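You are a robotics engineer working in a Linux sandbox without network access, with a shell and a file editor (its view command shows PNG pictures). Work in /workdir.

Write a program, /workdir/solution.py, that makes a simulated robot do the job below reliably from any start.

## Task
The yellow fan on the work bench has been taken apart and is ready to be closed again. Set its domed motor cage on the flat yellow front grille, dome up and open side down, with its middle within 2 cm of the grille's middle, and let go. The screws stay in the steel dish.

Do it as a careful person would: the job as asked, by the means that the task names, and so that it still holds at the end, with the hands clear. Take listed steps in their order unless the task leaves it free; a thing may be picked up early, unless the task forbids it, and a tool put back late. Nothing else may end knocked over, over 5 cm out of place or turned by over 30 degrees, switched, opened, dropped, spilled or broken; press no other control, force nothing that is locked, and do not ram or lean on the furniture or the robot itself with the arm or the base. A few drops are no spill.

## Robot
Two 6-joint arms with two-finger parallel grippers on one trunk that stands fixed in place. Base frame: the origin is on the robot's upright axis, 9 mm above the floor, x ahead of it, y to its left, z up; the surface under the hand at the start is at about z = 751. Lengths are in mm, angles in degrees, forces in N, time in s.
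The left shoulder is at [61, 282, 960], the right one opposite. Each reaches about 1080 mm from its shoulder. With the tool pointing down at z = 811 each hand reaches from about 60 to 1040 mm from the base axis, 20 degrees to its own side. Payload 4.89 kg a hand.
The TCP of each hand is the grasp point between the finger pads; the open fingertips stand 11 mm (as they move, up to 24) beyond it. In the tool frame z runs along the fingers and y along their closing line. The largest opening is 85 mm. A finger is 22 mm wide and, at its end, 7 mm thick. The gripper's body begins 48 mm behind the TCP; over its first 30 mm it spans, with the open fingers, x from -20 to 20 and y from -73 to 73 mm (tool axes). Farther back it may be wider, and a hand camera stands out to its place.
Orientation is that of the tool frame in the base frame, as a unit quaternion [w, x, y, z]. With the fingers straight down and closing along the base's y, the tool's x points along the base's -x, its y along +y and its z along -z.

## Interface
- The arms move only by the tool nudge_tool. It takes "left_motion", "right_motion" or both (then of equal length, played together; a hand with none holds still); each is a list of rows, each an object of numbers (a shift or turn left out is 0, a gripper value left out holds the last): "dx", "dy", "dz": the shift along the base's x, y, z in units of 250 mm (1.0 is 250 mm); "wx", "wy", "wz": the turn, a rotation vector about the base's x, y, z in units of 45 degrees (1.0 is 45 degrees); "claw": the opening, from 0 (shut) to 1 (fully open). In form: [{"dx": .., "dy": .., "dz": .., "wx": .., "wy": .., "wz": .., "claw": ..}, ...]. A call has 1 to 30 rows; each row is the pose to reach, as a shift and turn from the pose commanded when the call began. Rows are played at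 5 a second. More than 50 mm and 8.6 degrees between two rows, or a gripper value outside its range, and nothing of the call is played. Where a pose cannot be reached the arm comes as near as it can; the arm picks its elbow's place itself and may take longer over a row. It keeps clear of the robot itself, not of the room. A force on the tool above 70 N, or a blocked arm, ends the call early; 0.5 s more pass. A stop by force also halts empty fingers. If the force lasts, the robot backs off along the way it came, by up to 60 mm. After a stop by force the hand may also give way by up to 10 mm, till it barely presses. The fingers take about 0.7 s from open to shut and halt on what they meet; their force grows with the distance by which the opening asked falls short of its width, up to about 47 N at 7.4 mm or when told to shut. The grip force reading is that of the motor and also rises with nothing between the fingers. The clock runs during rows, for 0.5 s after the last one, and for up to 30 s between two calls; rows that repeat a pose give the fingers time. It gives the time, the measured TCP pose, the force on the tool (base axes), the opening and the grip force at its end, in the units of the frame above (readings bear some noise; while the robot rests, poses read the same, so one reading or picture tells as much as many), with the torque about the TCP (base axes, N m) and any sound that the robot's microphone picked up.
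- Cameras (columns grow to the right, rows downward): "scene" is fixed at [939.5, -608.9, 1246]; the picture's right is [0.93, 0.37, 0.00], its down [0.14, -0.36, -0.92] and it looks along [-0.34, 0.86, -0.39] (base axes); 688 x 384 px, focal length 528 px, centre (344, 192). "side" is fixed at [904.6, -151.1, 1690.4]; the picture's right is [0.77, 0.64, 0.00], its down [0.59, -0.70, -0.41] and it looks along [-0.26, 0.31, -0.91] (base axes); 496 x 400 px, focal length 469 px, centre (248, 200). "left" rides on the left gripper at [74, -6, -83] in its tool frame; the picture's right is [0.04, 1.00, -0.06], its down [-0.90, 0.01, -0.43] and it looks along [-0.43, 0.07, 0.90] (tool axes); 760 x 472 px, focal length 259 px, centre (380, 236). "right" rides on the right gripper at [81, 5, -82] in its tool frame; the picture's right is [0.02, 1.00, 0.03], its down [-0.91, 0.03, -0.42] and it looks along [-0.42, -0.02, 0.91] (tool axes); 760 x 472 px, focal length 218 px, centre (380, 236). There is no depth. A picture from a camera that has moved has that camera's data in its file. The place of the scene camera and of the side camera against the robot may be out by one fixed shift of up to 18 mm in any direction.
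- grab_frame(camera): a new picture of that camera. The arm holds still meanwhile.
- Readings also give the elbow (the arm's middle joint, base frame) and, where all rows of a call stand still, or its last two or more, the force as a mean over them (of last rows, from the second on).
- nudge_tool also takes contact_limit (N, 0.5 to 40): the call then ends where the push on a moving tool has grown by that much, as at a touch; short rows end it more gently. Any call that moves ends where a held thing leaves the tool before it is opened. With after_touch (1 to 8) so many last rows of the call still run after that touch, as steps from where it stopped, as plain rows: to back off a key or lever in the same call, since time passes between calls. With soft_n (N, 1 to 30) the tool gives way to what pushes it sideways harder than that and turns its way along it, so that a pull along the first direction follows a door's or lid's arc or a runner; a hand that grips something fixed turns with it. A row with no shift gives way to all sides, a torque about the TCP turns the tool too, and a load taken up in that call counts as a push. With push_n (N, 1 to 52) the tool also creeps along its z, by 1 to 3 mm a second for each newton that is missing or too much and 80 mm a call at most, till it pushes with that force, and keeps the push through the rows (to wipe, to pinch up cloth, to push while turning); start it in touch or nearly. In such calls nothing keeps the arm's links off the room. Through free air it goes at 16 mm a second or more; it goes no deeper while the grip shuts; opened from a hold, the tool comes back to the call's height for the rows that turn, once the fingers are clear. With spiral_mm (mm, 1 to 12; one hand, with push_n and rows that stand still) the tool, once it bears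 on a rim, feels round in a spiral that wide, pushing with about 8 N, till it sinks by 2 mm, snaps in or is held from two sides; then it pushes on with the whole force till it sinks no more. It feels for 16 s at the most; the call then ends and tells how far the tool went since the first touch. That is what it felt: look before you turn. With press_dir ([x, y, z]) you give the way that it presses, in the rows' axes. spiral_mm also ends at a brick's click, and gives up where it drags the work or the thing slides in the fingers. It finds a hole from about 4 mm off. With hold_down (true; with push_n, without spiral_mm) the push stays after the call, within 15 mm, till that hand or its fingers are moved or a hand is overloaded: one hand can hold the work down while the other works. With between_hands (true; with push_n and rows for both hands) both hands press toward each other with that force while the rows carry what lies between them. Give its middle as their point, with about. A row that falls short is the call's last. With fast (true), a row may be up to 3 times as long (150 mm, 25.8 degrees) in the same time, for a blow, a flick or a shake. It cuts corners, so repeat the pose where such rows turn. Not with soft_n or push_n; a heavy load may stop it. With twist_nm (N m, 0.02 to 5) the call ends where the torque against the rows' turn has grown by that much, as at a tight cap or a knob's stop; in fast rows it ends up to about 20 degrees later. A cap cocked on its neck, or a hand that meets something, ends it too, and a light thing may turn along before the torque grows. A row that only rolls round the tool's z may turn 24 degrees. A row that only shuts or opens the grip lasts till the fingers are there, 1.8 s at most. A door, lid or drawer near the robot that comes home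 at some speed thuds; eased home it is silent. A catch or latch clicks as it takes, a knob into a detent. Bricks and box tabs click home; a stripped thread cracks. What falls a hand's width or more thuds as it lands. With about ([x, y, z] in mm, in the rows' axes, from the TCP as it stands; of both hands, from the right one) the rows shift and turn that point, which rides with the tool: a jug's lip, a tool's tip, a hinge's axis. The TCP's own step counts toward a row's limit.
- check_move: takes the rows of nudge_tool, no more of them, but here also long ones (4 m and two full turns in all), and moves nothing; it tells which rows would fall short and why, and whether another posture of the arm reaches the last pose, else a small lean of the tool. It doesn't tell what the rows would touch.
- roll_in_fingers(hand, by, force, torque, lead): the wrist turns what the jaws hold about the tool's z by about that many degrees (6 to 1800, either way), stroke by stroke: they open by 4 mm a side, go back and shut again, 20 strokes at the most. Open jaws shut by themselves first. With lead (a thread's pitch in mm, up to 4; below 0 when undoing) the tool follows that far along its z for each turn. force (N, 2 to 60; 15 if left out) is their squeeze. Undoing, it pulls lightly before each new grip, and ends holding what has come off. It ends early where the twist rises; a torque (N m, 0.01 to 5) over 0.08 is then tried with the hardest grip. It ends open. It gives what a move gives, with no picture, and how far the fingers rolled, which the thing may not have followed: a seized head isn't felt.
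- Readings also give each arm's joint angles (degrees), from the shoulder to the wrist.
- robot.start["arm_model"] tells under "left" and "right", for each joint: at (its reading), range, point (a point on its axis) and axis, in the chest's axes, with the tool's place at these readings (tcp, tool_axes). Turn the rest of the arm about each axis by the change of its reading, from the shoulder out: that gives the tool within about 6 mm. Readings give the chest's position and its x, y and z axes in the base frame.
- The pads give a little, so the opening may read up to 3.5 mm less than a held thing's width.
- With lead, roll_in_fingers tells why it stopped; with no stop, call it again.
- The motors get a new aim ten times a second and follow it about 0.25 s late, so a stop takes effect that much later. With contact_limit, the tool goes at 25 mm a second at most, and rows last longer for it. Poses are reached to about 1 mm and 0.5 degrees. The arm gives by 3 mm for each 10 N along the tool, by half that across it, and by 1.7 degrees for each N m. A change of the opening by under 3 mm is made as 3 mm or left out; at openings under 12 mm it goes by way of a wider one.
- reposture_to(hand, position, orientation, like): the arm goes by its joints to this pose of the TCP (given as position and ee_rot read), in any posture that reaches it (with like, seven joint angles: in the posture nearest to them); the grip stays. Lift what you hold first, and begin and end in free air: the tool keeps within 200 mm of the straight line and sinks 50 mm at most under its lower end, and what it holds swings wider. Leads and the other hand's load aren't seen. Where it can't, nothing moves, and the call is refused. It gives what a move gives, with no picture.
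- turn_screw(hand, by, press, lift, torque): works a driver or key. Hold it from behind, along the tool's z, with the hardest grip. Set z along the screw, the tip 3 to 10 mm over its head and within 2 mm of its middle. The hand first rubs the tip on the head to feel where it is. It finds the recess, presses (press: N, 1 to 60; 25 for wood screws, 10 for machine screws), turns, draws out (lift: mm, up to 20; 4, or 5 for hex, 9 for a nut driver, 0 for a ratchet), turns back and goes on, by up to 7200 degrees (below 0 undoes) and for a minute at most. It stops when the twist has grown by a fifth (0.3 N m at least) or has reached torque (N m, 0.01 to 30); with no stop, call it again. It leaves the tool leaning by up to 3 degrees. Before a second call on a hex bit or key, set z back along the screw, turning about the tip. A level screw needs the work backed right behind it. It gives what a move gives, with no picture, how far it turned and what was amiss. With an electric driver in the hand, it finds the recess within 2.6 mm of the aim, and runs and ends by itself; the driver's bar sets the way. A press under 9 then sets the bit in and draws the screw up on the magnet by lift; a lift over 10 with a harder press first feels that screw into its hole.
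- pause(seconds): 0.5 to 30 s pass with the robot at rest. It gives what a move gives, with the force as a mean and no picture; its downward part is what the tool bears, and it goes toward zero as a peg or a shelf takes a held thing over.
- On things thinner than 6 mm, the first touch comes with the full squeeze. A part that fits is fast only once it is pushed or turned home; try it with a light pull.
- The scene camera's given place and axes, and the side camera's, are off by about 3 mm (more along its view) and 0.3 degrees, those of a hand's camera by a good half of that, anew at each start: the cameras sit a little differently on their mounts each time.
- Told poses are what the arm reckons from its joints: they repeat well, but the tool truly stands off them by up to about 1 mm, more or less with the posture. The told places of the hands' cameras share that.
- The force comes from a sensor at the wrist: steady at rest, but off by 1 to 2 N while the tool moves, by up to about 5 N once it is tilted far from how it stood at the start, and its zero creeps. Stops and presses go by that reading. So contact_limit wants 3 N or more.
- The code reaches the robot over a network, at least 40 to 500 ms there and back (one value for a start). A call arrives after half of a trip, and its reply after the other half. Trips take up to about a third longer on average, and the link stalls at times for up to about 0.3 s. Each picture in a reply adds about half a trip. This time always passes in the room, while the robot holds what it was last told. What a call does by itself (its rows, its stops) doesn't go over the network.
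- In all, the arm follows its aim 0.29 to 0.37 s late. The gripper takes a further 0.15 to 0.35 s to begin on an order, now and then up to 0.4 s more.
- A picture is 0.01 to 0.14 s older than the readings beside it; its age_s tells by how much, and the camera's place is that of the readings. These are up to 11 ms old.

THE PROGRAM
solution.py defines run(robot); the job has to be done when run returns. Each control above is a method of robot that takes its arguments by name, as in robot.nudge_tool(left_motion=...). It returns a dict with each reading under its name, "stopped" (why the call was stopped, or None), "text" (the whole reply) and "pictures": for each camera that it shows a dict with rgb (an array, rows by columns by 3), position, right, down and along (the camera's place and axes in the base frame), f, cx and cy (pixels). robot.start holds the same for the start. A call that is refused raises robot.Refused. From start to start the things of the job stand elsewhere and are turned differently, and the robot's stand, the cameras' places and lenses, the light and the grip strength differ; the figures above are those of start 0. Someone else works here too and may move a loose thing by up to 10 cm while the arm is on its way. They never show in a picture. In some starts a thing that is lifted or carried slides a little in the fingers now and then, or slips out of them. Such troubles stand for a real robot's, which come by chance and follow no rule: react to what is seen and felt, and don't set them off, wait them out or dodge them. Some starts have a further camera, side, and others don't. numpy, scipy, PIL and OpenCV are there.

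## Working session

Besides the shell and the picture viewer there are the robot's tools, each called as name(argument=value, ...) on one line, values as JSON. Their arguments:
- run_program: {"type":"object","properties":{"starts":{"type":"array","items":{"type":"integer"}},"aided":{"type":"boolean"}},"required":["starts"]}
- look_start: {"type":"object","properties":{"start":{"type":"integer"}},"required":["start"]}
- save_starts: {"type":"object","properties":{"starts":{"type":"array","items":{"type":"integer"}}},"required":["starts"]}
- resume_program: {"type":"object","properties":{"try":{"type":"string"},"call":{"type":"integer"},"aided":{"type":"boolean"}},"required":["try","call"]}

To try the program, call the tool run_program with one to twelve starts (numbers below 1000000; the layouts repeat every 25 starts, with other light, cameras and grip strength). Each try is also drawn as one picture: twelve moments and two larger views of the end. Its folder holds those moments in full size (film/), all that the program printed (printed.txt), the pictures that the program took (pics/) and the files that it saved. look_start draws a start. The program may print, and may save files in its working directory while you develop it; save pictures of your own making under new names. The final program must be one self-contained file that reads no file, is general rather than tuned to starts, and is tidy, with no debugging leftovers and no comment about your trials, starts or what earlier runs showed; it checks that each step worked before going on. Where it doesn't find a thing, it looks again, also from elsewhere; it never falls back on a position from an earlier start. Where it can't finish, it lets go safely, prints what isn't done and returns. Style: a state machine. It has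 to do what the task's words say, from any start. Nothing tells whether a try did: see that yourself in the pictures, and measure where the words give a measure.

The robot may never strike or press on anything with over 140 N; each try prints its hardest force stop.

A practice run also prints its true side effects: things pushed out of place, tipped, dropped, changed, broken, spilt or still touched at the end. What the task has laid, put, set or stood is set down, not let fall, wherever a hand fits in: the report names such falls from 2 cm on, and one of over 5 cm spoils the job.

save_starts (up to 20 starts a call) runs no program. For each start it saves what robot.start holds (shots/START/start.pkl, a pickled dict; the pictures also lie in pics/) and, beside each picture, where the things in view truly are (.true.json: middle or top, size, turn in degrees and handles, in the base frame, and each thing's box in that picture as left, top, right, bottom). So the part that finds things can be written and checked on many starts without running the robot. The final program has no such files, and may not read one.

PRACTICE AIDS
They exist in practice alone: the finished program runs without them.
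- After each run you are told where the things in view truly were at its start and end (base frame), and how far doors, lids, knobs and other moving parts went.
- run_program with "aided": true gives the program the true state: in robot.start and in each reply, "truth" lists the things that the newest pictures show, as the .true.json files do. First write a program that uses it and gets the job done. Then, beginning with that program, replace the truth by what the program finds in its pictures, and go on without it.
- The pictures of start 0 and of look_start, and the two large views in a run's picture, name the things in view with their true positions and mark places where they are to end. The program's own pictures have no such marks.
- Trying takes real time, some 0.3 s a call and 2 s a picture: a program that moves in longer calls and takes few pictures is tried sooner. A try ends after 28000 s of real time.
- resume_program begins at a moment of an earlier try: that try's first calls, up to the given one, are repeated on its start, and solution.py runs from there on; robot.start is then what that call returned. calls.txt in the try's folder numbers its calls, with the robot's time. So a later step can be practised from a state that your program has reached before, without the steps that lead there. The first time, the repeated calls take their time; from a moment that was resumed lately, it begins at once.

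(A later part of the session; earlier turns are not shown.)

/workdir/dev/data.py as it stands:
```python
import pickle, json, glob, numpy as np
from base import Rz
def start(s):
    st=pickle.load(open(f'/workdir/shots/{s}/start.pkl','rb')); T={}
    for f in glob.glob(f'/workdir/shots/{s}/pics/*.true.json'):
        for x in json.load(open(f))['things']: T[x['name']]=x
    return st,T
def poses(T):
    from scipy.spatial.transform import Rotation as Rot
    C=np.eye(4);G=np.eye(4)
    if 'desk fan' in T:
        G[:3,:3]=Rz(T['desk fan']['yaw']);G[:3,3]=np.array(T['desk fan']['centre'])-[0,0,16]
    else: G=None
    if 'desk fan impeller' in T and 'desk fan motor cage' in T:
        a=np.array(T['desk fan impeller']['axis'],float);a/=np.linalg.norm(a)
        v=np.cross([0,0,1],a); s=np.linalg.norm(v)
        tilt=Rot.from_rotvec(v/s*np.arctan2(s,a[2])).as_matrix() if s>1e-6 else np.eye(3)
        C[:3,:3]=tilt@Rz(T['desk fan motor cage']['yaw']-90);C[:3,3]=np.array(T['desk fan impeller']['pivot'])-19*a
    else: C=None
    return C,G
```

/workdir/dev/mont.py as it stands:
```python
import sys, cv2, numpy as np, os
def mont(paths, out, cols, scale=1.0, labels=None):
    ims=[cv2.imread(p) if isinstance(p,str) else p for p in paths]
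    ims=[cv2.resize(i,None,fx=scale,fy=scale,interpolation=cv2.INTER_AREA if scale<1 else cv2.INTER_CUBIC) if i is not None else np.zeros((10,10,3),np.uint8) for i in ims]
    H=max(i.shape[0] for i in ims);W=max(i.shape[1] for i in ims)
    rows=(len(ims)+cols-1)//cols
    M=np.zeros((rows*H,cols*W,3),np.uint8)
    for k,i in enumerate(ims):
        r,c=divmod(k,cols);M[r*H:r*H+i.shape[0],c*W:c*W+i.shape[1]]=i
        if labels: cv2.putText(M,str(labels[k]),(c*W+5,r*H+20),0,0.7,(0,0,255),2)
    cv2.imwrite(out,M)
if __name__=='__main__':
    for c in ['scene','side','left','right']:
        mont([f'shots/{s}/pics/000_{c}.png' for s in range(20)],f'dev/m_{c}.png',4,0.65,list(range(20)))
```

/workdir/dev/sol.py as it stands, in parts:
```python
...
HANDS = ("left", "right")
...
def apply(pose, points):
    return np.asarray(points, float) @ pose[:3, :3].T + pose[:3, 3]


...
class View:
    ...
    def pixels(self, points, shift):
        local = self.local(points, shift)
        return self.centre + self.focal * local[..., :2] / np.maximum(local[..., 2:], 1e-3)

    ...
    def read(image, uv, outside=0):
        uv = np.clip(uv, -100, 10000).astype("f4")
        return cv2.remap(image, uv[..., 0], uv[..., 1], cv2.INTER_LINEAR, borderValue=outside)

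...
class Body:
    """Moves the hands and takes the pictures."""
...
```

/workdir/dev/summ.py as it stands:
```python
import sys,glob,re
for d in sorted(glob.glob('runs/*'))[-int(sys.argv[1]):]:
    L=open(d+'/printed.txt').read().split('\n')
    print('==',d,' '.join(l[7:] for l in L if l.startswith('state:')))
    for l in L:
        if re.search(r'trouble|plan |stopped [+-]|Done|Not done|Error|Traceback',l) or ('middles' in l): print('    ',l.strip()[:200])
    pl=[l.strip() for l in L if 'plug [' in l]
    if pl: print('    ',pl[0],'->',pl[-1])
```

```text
truly, at the end (base frame, mm): desk fan motor cage middle [930.0, 103.0, 849.0], turned -42.0 degrees; desk fan middle [937.0, 111.0, 779.0], turned -131.0 degrees; desk fan switch middle [940.0, 122.0, 913.0], slid to 0.0 (shut 0.0, open 12.0); desk fan impeller middle [937.0, 111.0, 804.0], turned to -15.0 degrees (shut 0.0, open 360.0); desk fan cord middle [786.0, -142.0, 788.0]; tester screwdriver middle [1119.0, 168.0, 771.0], turned -69.0 degrees; desk fan plug middle [767.0, -224.0, 770.0], turned 130.0 degrees; sponge middle [527.0, -304.0, 779.0]
truly, parts that move: desk fan switch slides from 0 (shut) to 12 (open) mm: 0 at the start, 0 to 0 on the way, 0 at the end; desk fan impeller turns from 0 (shut) to 360 (open) degrees: -17.9 at the start, -22.6 to -14.9 on the way, -15 at the end; spares drawer slides from 0 (shut) to 320 (open) mm: 0 at the start, 0 to 0 on the way, 0 at the end; tool drawer slides from 0 (shut) to 320 (open) mm: 0 at the start, 0 to 0 on the way, 0 at the end
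0.0]
state: lower
      #45 nudge t=72.4 right n=20 p=[851.7, 45.6, 888.0] F=[1.2, 1.1, -2.9] T=[-0.14, 0.14, -0.05] w=7.9 roll=68.2 stopped in row 18 (right hand): the force on the tool changed by as much as was asked; the commanded pose now lies on the row's line, as far along as the tool got 
      #46 pause t=73.6 right n=0 p=[851.8, 45.5, 888.5] F=[0.6, 0.8, -2.7] T=[-0.09, 0.09, -0.02] w=7.9 roll=68.1  
  stopped -1.4 mm over the seat
  trouble: the cage did not come to rest in its seat
      #47 nudge t=76.4 right n=5 p=[851.6, 45.4, 914.0] F=[1.0, 1.1, -4.6] T=[-0.36, 0.42, -0.06] w=7.9 roll=68.1  
state: align
      see cage (935.4 109.9 802.8 yaw -131.4 tilt 0.4) 0.74 err [ 0.8  1.1 -2.2] 0.6 true tilt 1.3 cpu 0.4
      see grille (935.9 111.2 760.4 yaw 48.8 tilt 0.1) 0.93 err [-1.1  1.2 -2.6] -0.2 true tilt 0.0 cpu 0.4
      plug [767.0, -224.0, 770.0]
state: lower
      #52 nudge t=82.5 right n=21 p=[852.6, 46.5, 889.4] F=[0.8, 0.7, -2.2] T=[-0.07, 0.06, -0.04] w=7.9 roll=68.2 stopped in row 19 (right hand): the force on the tool changed by as much as was asked; the commanded pose now lies on the row's line, as far along as the tool got 
      #53 pause t=83.7 right n=0 p=[852.0, 46.0, 890.4] F=[1.1, 0.8, -1.7] T=[-0.04, -0.03, -0.1] w=7.9 roll=68.3  
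  stopped -0.5 mm over the seat
state: release
      #54 nudge t=85.5 right n=2 p=[850.5, 44.7, 889.8] F=[0.7, 1.1, -0.3] T=[-0.12, 0.08, -0.05] w=15.2 roll=67.7  
      #55 nudge t=89.1 right n=9 p=[820.5, 70.8, 958.8] F=[0.9, 1.0, -0.5] T=[-0.13, 0.09, -0.06] w=15.2 roll=70.5  
state: inspect
      #56 nudge t=94.4 right n=22 p=[427.8, -471.6, 1095.9] F=[0.1, 0.2, 0.0] T=[-0.03, 0.01, 0.01] w=85.1 roll=-25.0  
      #57 nudge t=96.3 right n=5 p=[389.0, -525.5, 1110.4] F=[-0.2, 0.3, -0.4] T=[-0.03, -0.03, 0.01] w=85.1 roll=-40.8  
      #58 nudge t=99.4 left n=11 p=[890.8, 76.8, 1061.8] F=[0.1, -0.2, 0.8] T=[0.06, 0.09, -0.01] w=85.1 roll=-8.3  
      #59 nudge t=104.5 right n=21 p=[682.1, -36.5, 1104.7] F=[-1.0, -1.5, -0.9] T=[0.23, -0.16, 0.07] w=85.1 roll=-8.7  
      see cage (938.3 112.2 779.6 yaw -131.6 tilt 2.0) 0.9 err [ 0.9  0.6 -0.4] 0.4 true tilt 2.1 cpu 0.4
      see grille (937.2 111.9 763.1 yaw 48.6 tilt 0.1) 0.93 err [0.2 0.9 0.1] -0.4 true tilt 0.0 cpu 0.4
      plug [767.0, -224.0, 770.0]
  the middles are 10.4 mm apart, the axes 0.8 mm; the cage is -3.5 mm over its seat and tilted by 2.0 degrees
state: finish
Done: the motor cage is seated on the grille and the hands are clear.

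start 10: the program ran to its end; ended at 132 s after 87 calls; force stops 0; side effects: fan was pushed out of place; picture: runs/007_start10/film.png
truly, at the start (base frame, mm): desk fan motor cage middle [704.0, -103.0, 821.0], turned 62.0 degrees; desk fan middle [945.0, 65.0, 768.0], turned -140.0 degrees; desk fan switch middle [681.0, -98.0, 884.0], slid to 0.0 (shut 0.0, open 12.0); sponge middle [458.0, -345.0, 768.0]; desk fan cord middle [759.0, -232.0, 773.0]; desk fan plug middle [768.0, -269.0, 759.0], turned 106.0 degrees; torch middle [666.0, -524.0, 774.0], turned -41.0 degrees; desk fan impeller middle [696.0, -99.0, 775.0], turned to -8.7 degrees (shut 0.0, open 360.0)
truly, at the end (base frame, mm): desk fan motor cage middle [990.0, 89.0, 838.0], turned -58.0 degrees; desk fan middle [999.0, 95.0, 768.0], turned -148.0 degrees; desk fan switch middle [1004.0, 105.0, 901.0], slid to 0.0 (shut 0.0, open 12.0); desk fan impeller middle [999.0, 95.0, 792.0], turned to -23.6 degrees (shut 0.0, open 360.0); tester screwdriver middle [1110.0, 175.0, 760.0], turned -56.0 degrees; desk fan cord middle [798.0, -170.0, 779.0]; paint brush middle [1158.0, 226.0, 760.0], turned -78.0 degrees; screw dish middle [1236.0, -15.0, 763.0], turned -140.0 degrees; spray bottle middle [1325.0, 80.0, 886.0], turned -169.0 degrees; desk fan plug middle [768.0, -269.0, 759.0], turned 105.0 degrees
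truly, parts that move: desk fan switch slides from 0 (shut) to 12 (open) mm: 0 at the start, 0 to 0 on the way, 0 at the end; desk fan impeller turns from 0 (shut) to 360 (open) degrees: -8.7 at the start, -29 to -8.7 on the way, -23.6 at the end; spares drawer slides from 0 (shut) to 320 (open) mm: 0 at the start, 0 to 0 on the way, 0 at the end; tool drawer slides from 0 (shut) to 320 (open) mm: 0 at the start, 0 to 0 on the way, 0 at the end; spray bottle trigger turns from 0 (shut) to 20 (open) degrees: -0 at the start, -0 to -0 on the way, -0 at the end
3 pause t=108.6 left n=0 p=[881.6, 30.0, 903.7] F=[0.4, 0.5, -2.6] T=[-0.19, 0.45, -0.07] w=8.1 roll=-34.5  
      see cage (971.5 86.0 794.2 yaw -140.1 tilt 0.3) 0.82 err [-0.3  2.   0.2] -0.1 true tilt 0.6 cpu 0.4
      see grille (995.1 94.9 752.1 yaw 32.2 tilt 0.0) 0.9 err [-1.9  1.9  0.1] 0.2 true tilt 0.0 cpu 0.4
      plug [768.0, -269.0, 759.0]
state: turn
      #68 nudge t=111.2 left n=2 p=[874.0, 41.9, 904.8] F=[0.4, 0.2, -3.0] T=[-0.12, 0.44, -0.06] w=8.1 roll=-43.2  
state: carry
      see cage (970.7 85.4 794.8 yaw -147.7 tilt 0.1) 0.79 err [-0.1  2.4  0.8] 0.3 true tilt 0.6 cpu 0.4
      see grille (995.2 95.2 752.2 yaw 32.2 tilt 0.0) 0.91 err [-1.8  2.2  0.2] 0.2 true tilt 0.0 cpu 0.4
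      plug [768.0, -269.0, 759.0]
      #73 nudge t=114.0 left n=3 p=[898.0, 51.1, 905.6] F=[-0.1, 0.7, -2.7] T=[-0.18, 0.39, -0.04] w=8.1 roll=-44.1  
state: align
      #74 nudge t=115.7 right n=4 p=[902.9, -120.1, 1145.5] F=[-1.1, 0.2, 2.0] T=[-0.13, -0.03, -0.08] w=85.3 roll=-19.2  
      see cage (995.3 93.5 796.8 yaw -148.0 tilt 0.7) 0.84 err [0.3 1.7 0.8] 0.0 true tilt 0.6 cpu 0.4
      see grille (995.7 94.6 751.9 yaw 32.1 tilt 0.0) 0.92 err [-1.3  1.6 -0.1] 0.1 true tilt 0.0 cpu 0.4
      plug [768.0, -269.0, 759.0]
state: lower
      #79 nudge t=122.2 left n=22 p=[898.6, 51.3, 875.6] F=[0.2, 0.5, -1.2] T=[-0.02, 0.16, -0.04] w=8.1 roll=-44.2 stopped in row 22 (left hand): the force on the tool changed by as much as was asked; the commanded pose now lies on the row's line, as far along as the tool got 
      #80 pause t=123.3 left n=0 p=[898.7, 51.1, 875.8] F=[-0.3, 0.2, -0.2] T=[0.04, 0.1, -0.06] w=8.1 roll=-44.1  
  stopped -3.3 mm over the seat
state: release
      #81 nudge t=124.8 left n=2 p=[897.1, 49.9, 875.6] F=[0.9, 1.6, 2.2] T=[0.03, 0.06, -0.04] w=15.7 roll=-44.0  
      #82 nudge t=127.4 left n=9 p=[880.9, 72.5, 950.8] F=[-0.4, 0.6, 1.1] T=[-0.04, 0.01, -0.05] w=15.7 roll=-45.4  
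state: inspect
      #83 nudge t=130.5 left n=11 p=[941.2, 81.8, 1049.9] F=[0.4, 0.3, 1.8] T=[0.01, 0.2, -0.03] w=84.7 roll=-8.4  
      see cage (999.0 94.7 770.5 yaw -147.8 tilt 2.3) 0.94 err [-0.6 -0.7  2.5] 0.2 true tilt 2.1 cpu 0.3
      see grille (997.9 95.1 754.1 yaw 32.3 tilt 0.1) 0.92 err [-1.1  0.1  2.1] 0.3 true tilt 0.0 cpu 0.3
      plug [768.0, -269.0, 759.0]
  the middles are 11.0 mm apart, the axes 0.9 mm; the cage is -3.7 mm over its seat and tilted by 2.3 degrees
state: finish
Done: the motor cage is seated on the grille and the hands are clear.
```

```bash
cd /workdir && python dev/summ.py 10 | cut -c1-220 | grep -v 'to be seen\|Done'; cut -c1-210 runs/007_start6/printed.txt | sed -n '14,75p'
```

```text
== runs/007_start1 survey inspect choose approach pinch lift turn carry align align lower align lower release inspect finish
     the middles are 246.9 mm apart, the axes 247.5 mm; the cage is -19.2 mm over its seat and tilted by 0.2 degrees
     plan [-1] left side -1 lean 20 flip 1 turn -85 goalyaw -129 cost 2.8 on_grille True
     stopped -2.8 mm over the seat
     trouble: the cage did not come to rest in its seat
     stopped -1.3 mm over the seat
     the middles are 10.6 mm apart, the axes 1.8 mm; the cage is -1.9 mm over its seat and tilted by 2.7 degrees
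     plug [860.0, -186.0, 775.0] -> plug [860.0, -186.0, 775.0]
== runs/007_start10 survey inspect choose approach pinch lift turn carry align put_down release inspect choose approach pinch lift turn carry align lower release inspect finish
     the middles are 293.8 mm apart, the axes 297.8 mm; the cage is -20.5 mm over its seat and tilted by 0.2 degrees
     plan [1, -1] right side -1 lean 30 flip 1 turn -112 goalyaw -140 cost 3.0 on_grille True
     trouble: the arm could not carry the cage as planned
     the middles are 32.3 mm apart, the axes 25.0 mm; the cage is +0.9 mm over its seat and tilted by 5.4 degrees
     plan [-1] left side -1 lean 20 flip 1 turn -8 goalyaw -148 cost 0.2 on_grille True
     stopped -3.3 mm over the seat
     the middles are 11.0 mm apart, the axes 0.9 mm; the cage is -3.7 mm over its seat and tilted by 2.3 degrees
     plug [768.0, -269.0, 759.0] -> plug [768.0, -269.0, 759.0]
== runs/007_start2 survey inspect choose approach pinch lift turn carry align align lower align lower align lower release inspect finish
     the middles are 329.7 mm apart, the axes 327.6 mm; the cage is -19.2 mm over its seat and tilted by 0.2 degrees
     plan [-1] left side -1 lean 20 flip 1 turn 80 goalyaw -135 cost 0.8 on_grille True
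     stopped -2.0 mm over the seat
     trouble: the cage did not come to rest in its seat
     stopped -0.5 mm over the seat
     trouble: the cage did not come to rest in its seat
     stopped +0.9 mm over the seat
     the middles are 8.8 mm apart, the axes 1.0 mm; the cage is -0.1 mm over its seat and tilted by 0.1 degrees
     plug [810.0, -277.0, 761.0] -> plug [810.0, -277.0, 761.0]
== runs/007_start3 survey inspect choose approach pinch lift turn carry align lower release inspect finish
     the middles are 256.9 mm apart, the axes 262.6 mm; the cage is -19.1 mm over its seat and tilted by 0.1 degrees
     plan [1, -1] right side -1 lean 20 flip 1 turn -118 goalyaw -133 cost 1.1 on_grille True
     stopped -2.4 mm over the seat
     the middles are 10.3 mm apart, the axes 0.9 mm; the cage is -3.3 mm over its seat and tilted by 1.6 degrees
     plug [791.0, -302.0, 765.0] -> plug [791.0, -302.0, 765.0]
== runs/007_start4 survey inspect choose approach pinch lift turn carry align lower align lower align lower align lower align lower align lower align lower align lower release inspect finish
     the middles are 287.1 mm apart, the axes 282.5 mm; the cage is -18.8 mm over its seat and tilted by 0.1 degrees
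     plan [-1] left side -1 lean 20 flip 1 turn -45 goalyaw -129 cost 0.6 on_grille True
     stopped -2.9 mm over the seat
     trouble: the cage did not come to rest in its seat
     stopped -0.5 mm over the seat
     trouble: the cage did not come to rest in its seat
     stopped -1.1 mm over the seat
     trouble: the cage did not come to rest in its seat
     stopped -1.3 mm over the seat
     trouble: the cage did not come to rest in its seat
     stopped -2.6 mm over the seat
     trouble: the cage did not come to rest in its seat
     stopped -0.5 mm over the seat
     trouble: the cage did not come to rest in its seat
     stopped -2.0 mm over the seat
     trouble: the cage did not come to rest in its seat
     stopped -0.6 mm over the seat
     the middles are 10.4 mm apart, the axes 0.6 mm; the cage is -2.8 mm over its seat and tilted by 1.9 degrees
     plug [815.0, -183.0, 760.0] -> plug [814.0, -182.0, 760.0]
== runs/007_start5 survey inspect choose approach pinch lift turn carry align lower release inspect finish
     the middles are 266.4 mm apart, the axes 266.1 mm; the cage is -20.8 mm over its seat and tilted by 0.1 degrees
     plan [-1] left side -1 lean 20 flip 1 turn -75 goalyaw -133 cost 1.1 on_grille True
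     stopped -0.2 mm over the seat
     the middles are 9.3 mm apart, the axes 1.8 mm; the cage is -0.7 mm over its seat and tilted by 0.4 degrees
     plug [878.0, -229.0, 763.0] -> plug [878.0, -229.0, 763.0]
== runs/007_start6 survey inspect choose approach pinch lift turn carry align align lower release inspect search search search search search search search search search give_up
     the middles are 321.7 mm apart, the axes 329.7 mm; the cage is -21.7 mm over its seat and tilted by 0.1 degrees
     plan [1, -1] right side -1 lean 30 flip 1 turn -195 goalyaw -139 cost 3.4 on_grille True
     stopped -2.5 mm over the seat
     plug [732.0, -272.0, 763.0] -> plug [715.0, -268.0, 763.0]
== runs/007_start7 survey inspect choose approach pinch lift turn carry align align lower release inspect finish
     the middles are 429.8 mm apart, the axes 438.5 mm; the cage is -20.7 mm over its seat and tilted by 0.3 degrees
     plan [1, -1] right side -1 lean 30 flip 1 turn -172 goalyaw -141 cost 3.2 on_grille True
     stopped -2.4 mm over the seat
     the middles are 10.2 mm apart, the axes 1.1 mm; the cage is -3.9 mm over its seat and tilted by 2.1 degrees
     plug [781.0, -206.0, 760.0] -> plug [781.0, -206.0, 760.0]
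== runs/007_start8 survey inspect choose approach pinch lift turn carry align align lower align lower align lower align align lower align lower release inspect finish
     the middles are 282.2 mm apart, the axes 282.1 mm; the cage is -18.9 mm over its seat and tilted by 0.3 degrees
     plan [-1] left side -1 lean 20 flip 1 turn 96 goalyaw -130 cost 0.9 on_grille True
     stopped -2.0 mm over the seat
     trouble: the cage did not come to rest in its seat
     stopped -1.4 mm over the seat
     trouble: the cage did not come to rest in its seat
     stopped -0.2 mm over the seat
     trouble: the cage did not come to rest in its seat
     stopped -1.0 mm over the seat
     trouble: the cage did not come to rest in its seat
     stopped -0.5 mm over the seat
     the middles are 11.4 mm apart, the axes 0.0 mm; the cage is -2.1 mm over its seat and tilted by 2.3 degrees
     plug [820.0, -167.0, 769.0] -> plug [820.0, -167.0, 769.0]
== runs/007_start9 survey inspect choose approach pinch lift turn carry align lower align lower align lower release inspect finish
     the middles are 371.0 mm apart, the axes 376.9 mm; the cage is -19.8 mm over its seat and tilted by 0.2 degrees
     plan [1, -1] right side -1 lean 30 flip 1 turn -122 goalyaw -131 cost 3.1 on_grille True
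     stopped +0.4 mm over the seat
     trouble: the cage did not come to rest in its seat
     stopped -1.4 mm over the seat
     trouble: the cage did not come to rest in its seat
     stopped -0.5 mm over the seat
     the middles are 10.4 mm apart, the axes 0.8 mm; the cage is -3.5 mm over its seat and tilted by 2.0 degrees
     plug [767.0, -224.0, 770.0] -> plug [767.0, -224.0, 770.0]
state: approach
      #7 nudge t=15.1 right n=22 p=[763.2, -46.5, 948.7] F=[0.3, 0.4, 0.9] T=[-0.09, -0.04, 0.07] w=21.1 roll=-119.2  
      #8 nudge t=17.3 right n=7 p=[765.8, -50.7, 935.4] F=[-0.6, 0.5, 0.2] T=[-0.08, -0.1, 0.02] w=21.1 roll=-138.5  
      see cage (658.5 -103.0 755.0 yaw 55.6 tilt 0.3) 0.84 err [-0.5  1.  -1. ] -0.4 true tilt 0.0 cpu 0.5
      see grille (942.1 67.2 756.1 yaw 41.1 tilt 0.2) 0.97 err [ 0.1 -0.8  0.1] 0.1 true tilt 0.0 cpu 0.5
      plug [732.0, -272.0, 763.0]
state: pinch
      #13 nudge t=20.5 right n=1 p=[765.2, -49.8, 935.5] F=[-0.3, 1.0, 0.3] T=[-0.12, -0.07, 0.06] w=21.1 roll=-138.4  
      #14 pause t=21.7 right n=0 p=[765.2, -49.8, 935.5] F=[-0.2, 1.1, 0.4] T=[-0.15, -0.08, 0.07] w=21.1 roll=-138.4  
      #15 nudge t=27.1 right n=22 p=[730.0, -25.5, 862.5] F=[0.3, 0.4, 1.0] T=[-0.07, -0.03, 0.08] w=21.1 roll=-136.2  
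      #16 nudge t=28.8 right n=1 p=[730.0, -25.8, 862.7] F=[0.3, 0.2, 0.8] T=[-0.08, -0.04, 0.09] w=7.9 roll=-136.3  
      #17 pause t=30.1 right n=0 p=[730.0, -25.8, 862.7] F=[0.5, 0.1, 0.8] T=[-0.09, -0.04, 0.12] w=7.9 roll=-136.3  
state: lift
      #18 nudge t=32.3 right n=7 p=[730.2, -25.6, 907.1] F=[-1.1, 0.9, -3.3] T=[0.15, -0.45, 0.02] w=7.9 roll=-136.2  
      #19 pause t=33.6 right n=0 p=[730.3, -25.5, 907.1] F=[-1.1, 1.0, -3.3] T=[0.14, -0.46, 0.03] w=7.9 roll=-136.2  
      see cage (658.1 -101.9 797.9 yaw 55.9 tilt 0.6) 0.83 err [-2.   1.1 -1.1] -0.1 true tilt 0.6 cpu 0.4
      see grille (942.1 67.2 756.4 yaw 41.2 tilt 0.2) 0.87 err [ 0.1 -0.8  0.4] 0.2 true tilt 0.0 cpu 0.4
      plug [732.0, -272.0, 763.0]
state: turn
      #24 nudge t=41.0 right n=22 p=[715.6, -190.6, 908.0] F=[2.2, -0.3, -3.7] T=[-0.29, 0.08, 0.08] w=7.9 roll=-36.4  
      #25 nudge t=45.9 right n=20 p=[568.7, -157.9, 908.0] F=[1.5, -2.1, -4.3] T=[0.06, 0.43, -0.01] w=7.9 roll=71.6  
state: carry
      #26 nudge t=48.4 right n=8 p=[680.6, -91.0, 908.1] F=[0.5, -1.3, -3.3] T=[-0.03, 0.36, 0.0] w=7.9 roll=72.8  
      see cage (767.3 -34.0 798.8 yaw -138.5 tilt 0.7) 0.84 err [-1.5 -1.2 -1.2] -0.5 true tilt 0.8 cpu 0.4
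      see grille (942.0 66.9 755.8 yaw 41.2 tilt 0.3) 0.96 err [-0.  -1.1 -0.2] 0.2 true tilt 0.0 cpu 0.4
      plug [732.0, -272.0, 763.0]
      #31 nudge t=55.8 left n=22 p=[425.9, 498.2, 1102.1] F=[0.0, 0.1, -0.4] T=[-0.01, -0.02, 0.01] w=85.2 roll=-35.9  
      #32 nudge t=57.4 left n=4 p=[389.5, 525.2, 1110.5] F=[0.1, 0.3, -0.2] T=[-0.04, 0.01, 0.0] w=85.2 roll=-40.3  
      #33 nudge t=61.3 right n=15 p=[852.9, 10.7, 906.6] F=[1.2, -1.1, -3.9] T=[-0.09, 0.43, -0.05] w=7.9 roll=74.1  
state: align
      #34 nudge t=65.7 left n=17 p=[794.0, 321.6, 1098.3] F=[-0.1, -1.3, 3.1] T=[0.34, 0.18, 0.13] w=85.2 roll=-27.8  
      see cage (942.1 67.8 799.3 yaw -138.7 tilt 0.7) 0.8 err [ 0.1 -0.2 -0.7] 0.3 true tilt 0.0 cpu 0.4
      see grille (940.7 66.2 755.5 yaw 41.3 tilt 0.2) 0.92 err [-1.3 -1.8 -0.5] 0.3 true tilt 0.0 cpu 0.4
      plug [732.0, -272.0, 763.0]
      #39 nudge t=68.7 right n=1 p=[852.8, 8.5, 906.2] F=[1.1, -1.3, -3.8] T=[-0.05, 0.42, 0.0] w=7.9 roll=73.9  
state: align
      see cage (940.0 66.0 797.7 yaw -138.6 tilt 0.2) 0.8 err [ 0.2 -1.  -0.3] 0.4 true tilt 0.6 cpu 0.4
      see grille (940.6 66.1 755.4 yaw 41.3 tilt 0.2) 0.93 err [-1.4 -1.9 -0.6] 0.3 true tilt 0.0 cpu 0.4
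      plug [732.0, -272.0, 763.0]
state: lower
      #44 nudge t=75.5 right n=21 p=[853.2, 8.8, 879.8] F=[1.2, -1.4, -3.0] T=[0.09, 0.18, -0.02] w=7.9 roll=73.9 stopped in row 20 (right hand): the force on the tool changed by as much as was asked; the comma
      #45 pause t=76.8 right n=0 p=[853.6, 9.1, 880.4] F=[1.0, -1.7, -1.5] T=[0.23, -0.03, -0.02] w=7.9 roll=73.9  
  stopped -2.5 mm over the seat
state: release
      #46 nudge t=78.5 right n=2 p=[851.6, 7.9, 879.6] F=[1.6, -0.9, -0.8] T=[0.11, 0.09, -0.06] w=15.1 roll=73.9  
      #47 nudge t=81.8 right n=9 p=[824.0, 35.7, 947.6] F=[0.8, -1.2, -4.2] T=[-0.04, 0.35, -0.02] w=13.9 roll=76.7  
state: inspect
      #48 nudge t=87.1 right n=22 p=[417.2, -489.1, 1098.1] F=[0.6, -0.4, -3.9] T=[-0.3, 0.05, -0.03] w=85.6 roll=-28.7  
      #49 nudge t=88.7 right n=4 p=[389.6, -524.6, 1108.5] F=[0.8, -0.4, -4.4] T=[-0.3, 0.03, -0.02] w=85.6 roll=-40.0  
      #50 nudge t=92.0 left n=11 p=[899.8, 38.6, 1055.2] F=[0.2, -0.5, 1.3] T=[0.06, 0.11, 0.04] w=85.2 roll=-8.3  
      #51 nudge t=97.0 right n=20 p=[683.3, -68.8, 1102.6] F=[3.3, -0.9, -5.8] T=[-0.27, -0.03, 0.24] w=85.6 roll=-9.0  
      see cage None 0.0  cpu 4.2
      see grille (932.3 62.5 758.4 yaw 41.2 tilt 0.1) 0.86 err [-0.7 -1.5  2.4] 0.2 true tilt 0.0 cpu 4.2
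      plug [712.0, -281.0, 763.0]
state: search
  trouble: the cage or the grille is not to be seen
      #56 nudge t=105.6 left n=10 p=[761.5, 243.9, 1179.9] F=[-0.1, -0.2, 0.1] T=[0.01, -0.01, 0.01] w=85.2 roll=-11.4  
      #57 nudge t=108.4 right n=9 p=[755.3, -104.5, 1180.6] F=[1.0, -0.3, -4.6] T=[-0.31, 0.02, -0.01] w=85.6 roll=-10.1  
      see cage None 0.0  cpu 3.8
      see grille (931.1 64.0 760.3 yaw 41.2 tilt 0.2) 0.78 err [-1.9 -0.   4.3] 0.2 true tilt 0.0 cpu 3.8
state: search
  trouble: the cage or the grille is not to be seen
```

View /workdir/runs/007_start6/film.png

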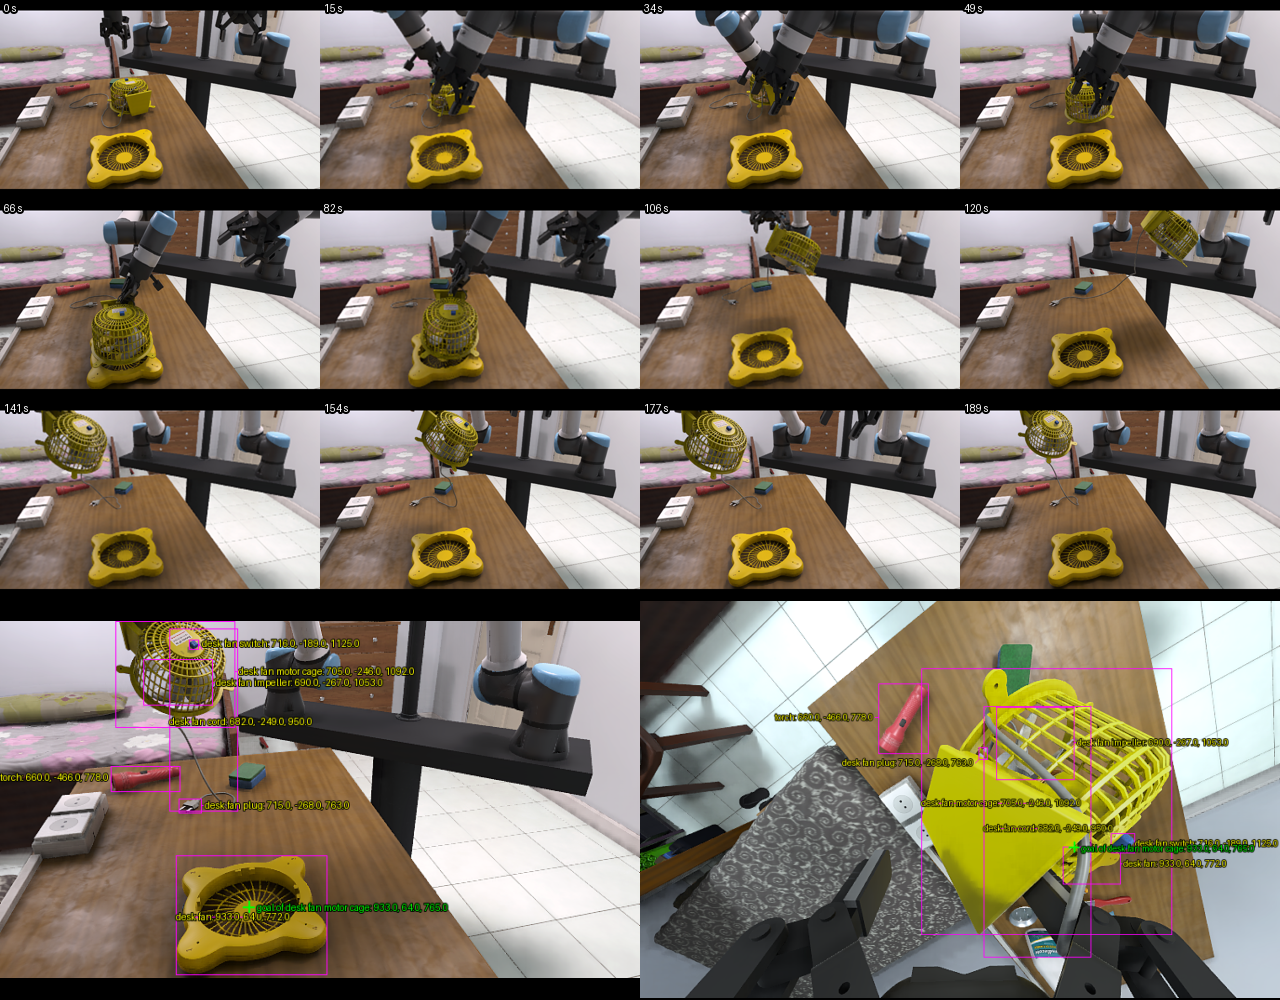

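```bash
cd /workdir && python - <<'E'
import sys,glob,cv2
sys.path.insert(0,'dev')
from mont import mont
L=sorted(glob.glob('runs/007_start6/pics/*_right.png'));print(L)
S=sorted(glob.glob('runs/007_start6/pics/*_left.png'))
ims=[cv2.imread(p)[60:472,180:680] for p in L[1:9]]+[cv2.imread(p)[:412,130:630] for p in S[5:9]]
mont(ims,'dev/a.png',4,1,[p[-13:] for p in L[1:9]+S[5:9]])
E
```

```text
['runs/007_start6/pics/000_right.png', 'runs/007_start6/pics/005_right.png', 'runs/007_start6/pics/012_right.png', 'runs/007_start6/pics/025_right.png', 'runs/007_start6/pics/034_right.png', 'runs/007_start6/pics/044_right.png', 'runs/007_start6/pics/049_right.png', 'runs/007_start6/pics/065_right.png', 'runs/007_start6/pics/072_right.png', 'runs/007_start6/pics/079_right.png', 'runs/007_start6/pics/086_right.png', 'runs/007_start6/pics/093_right.png', 'runs/007_start6/pics/100_right.png', 'runs/007_start6/pics/107_right.png', 'runs/007_start6/pics/114_right.png', 'runs/007_start6/pics/121_right.png']
```

View /workdir/dev/a.png

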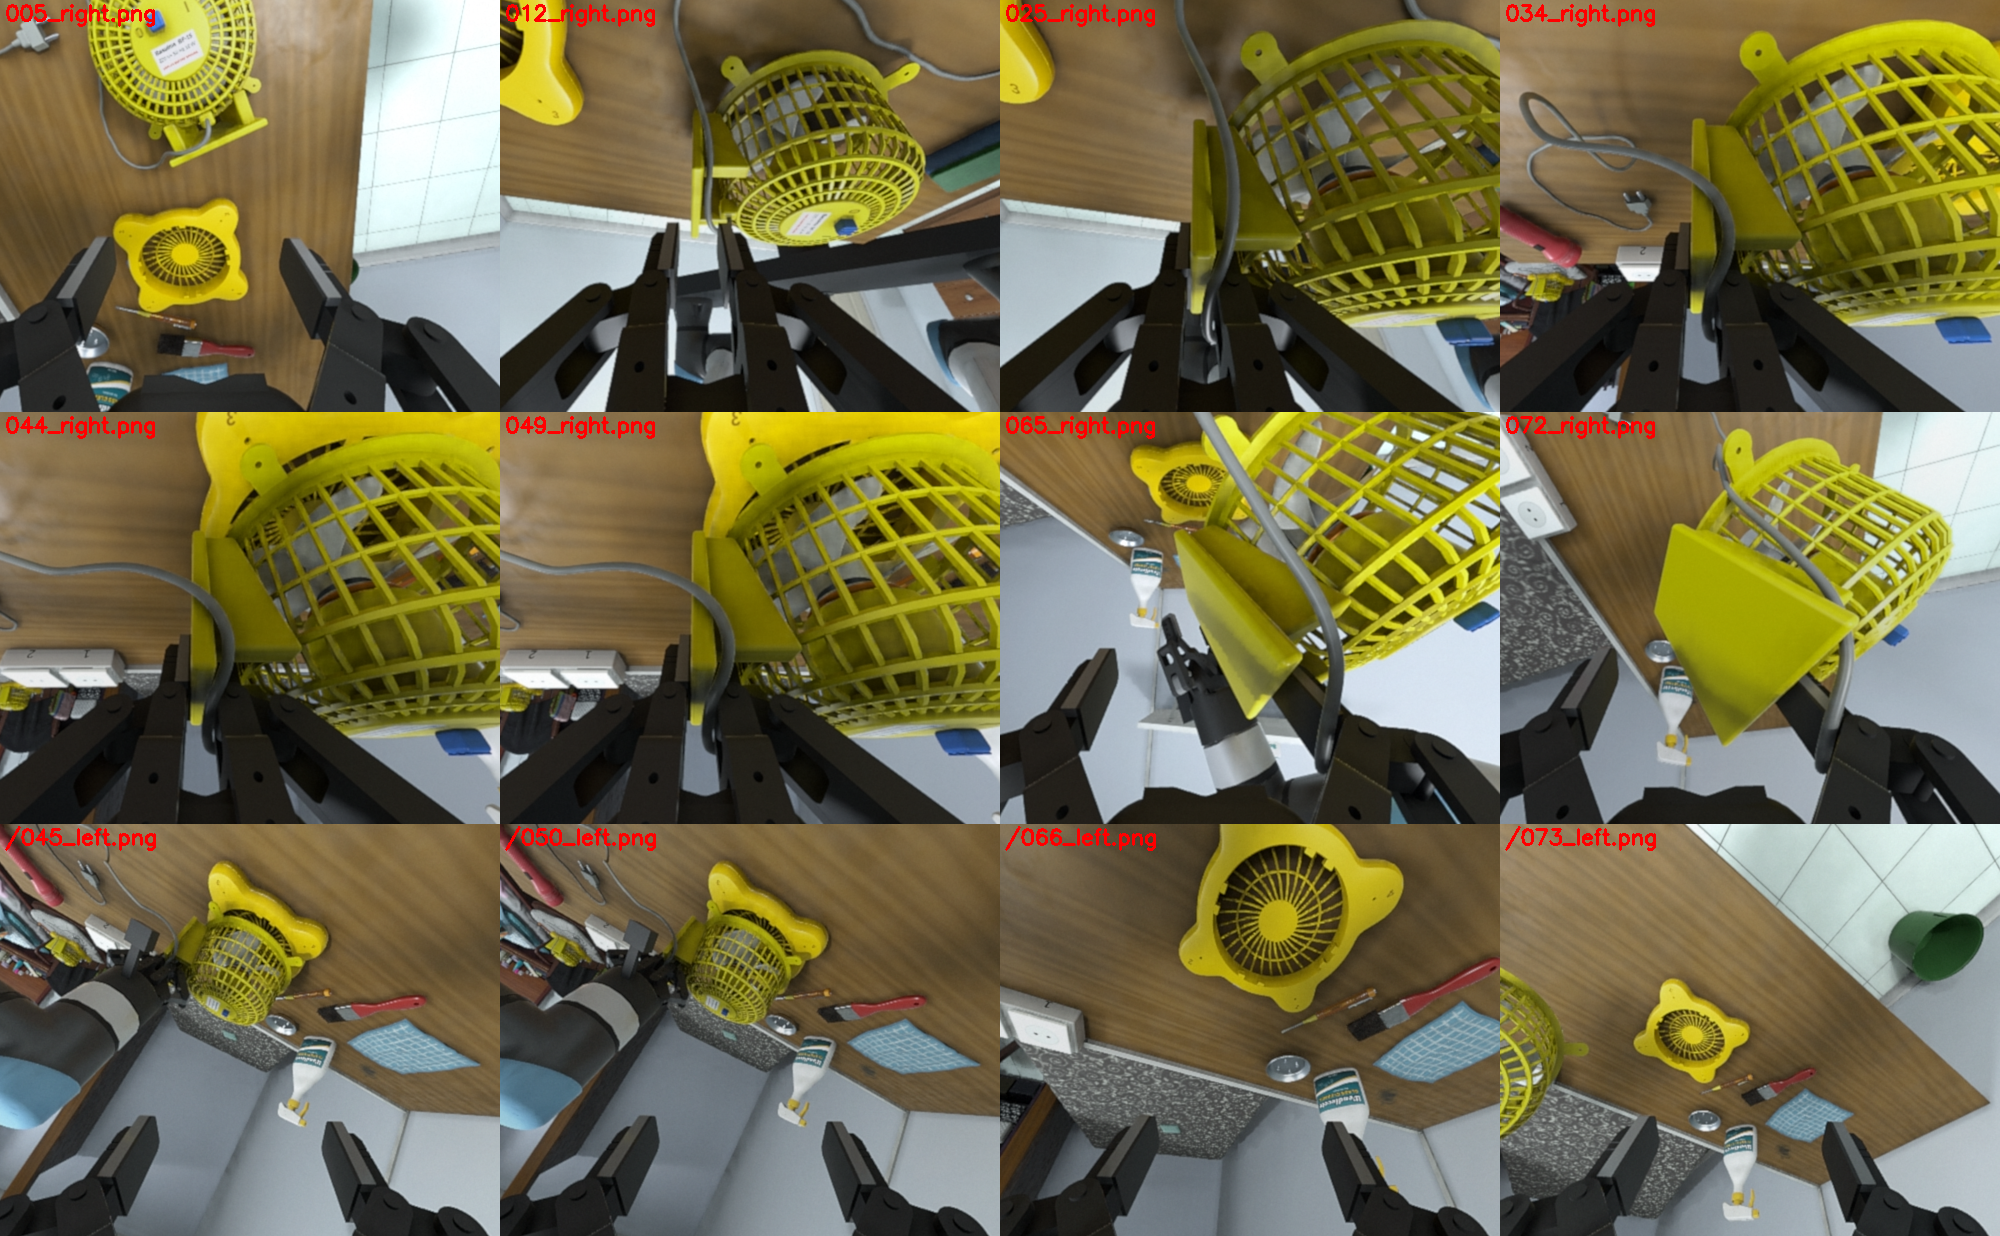

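```bash
cd /workdir && cat > dev/logs.py <<'E'
import sys,pickle,glob
sys.path.insert(0,'/workdir/dev')
from sol import *
from data import poses as tposes
class R: pass
def load(d):
    D=pickle.load(open(d+'/log.pkl','rb'))
    for e in D['log']:
        for p in e['pics'].values(): p['rgb']=cv2.imdecode(p['rgb'],1)[...,::-1].copy()
    r=R();r.start={**D['start'],'pictures':D['log'][0]['pics']}
    return Body(r),D['log']
def views(b,e):
    b.reading=e['read'];return b.views(e['pics'])
E
cat > dev/t_cord0.py <<'E'
from logs import *
from mont import mont
ims=[];lab=[]
for d in sys.argv[1:]:
    b,L=load(d);e=L[1];V=views(b,e);C=e['est']['poses']['cage']
    for v in V:
        if v.camera in HANDS or v.camera=='side':
            x,y=np.meshgrid(np.arange(40,190,.6),np.arange(100,-100,-.6))
            uv=v.pixels(apply(C,np.dstack([x,y,x*0+118])),e['est']['shifts'][v.camera])
            ims.append(v.read(e['pics'][v.camera]['rgb'][...,::-1].copy(),uv));lab.append(d[-3:]+v.camera[:2]+str(apply(np.linalg.inv(C),v.eye).round(-1).astype(int)//10))
mont(ims,'dev/a.png',8,1,lab)
E
python dev/t_cord0.py runs/007_start*
```

```text
(no output)
```

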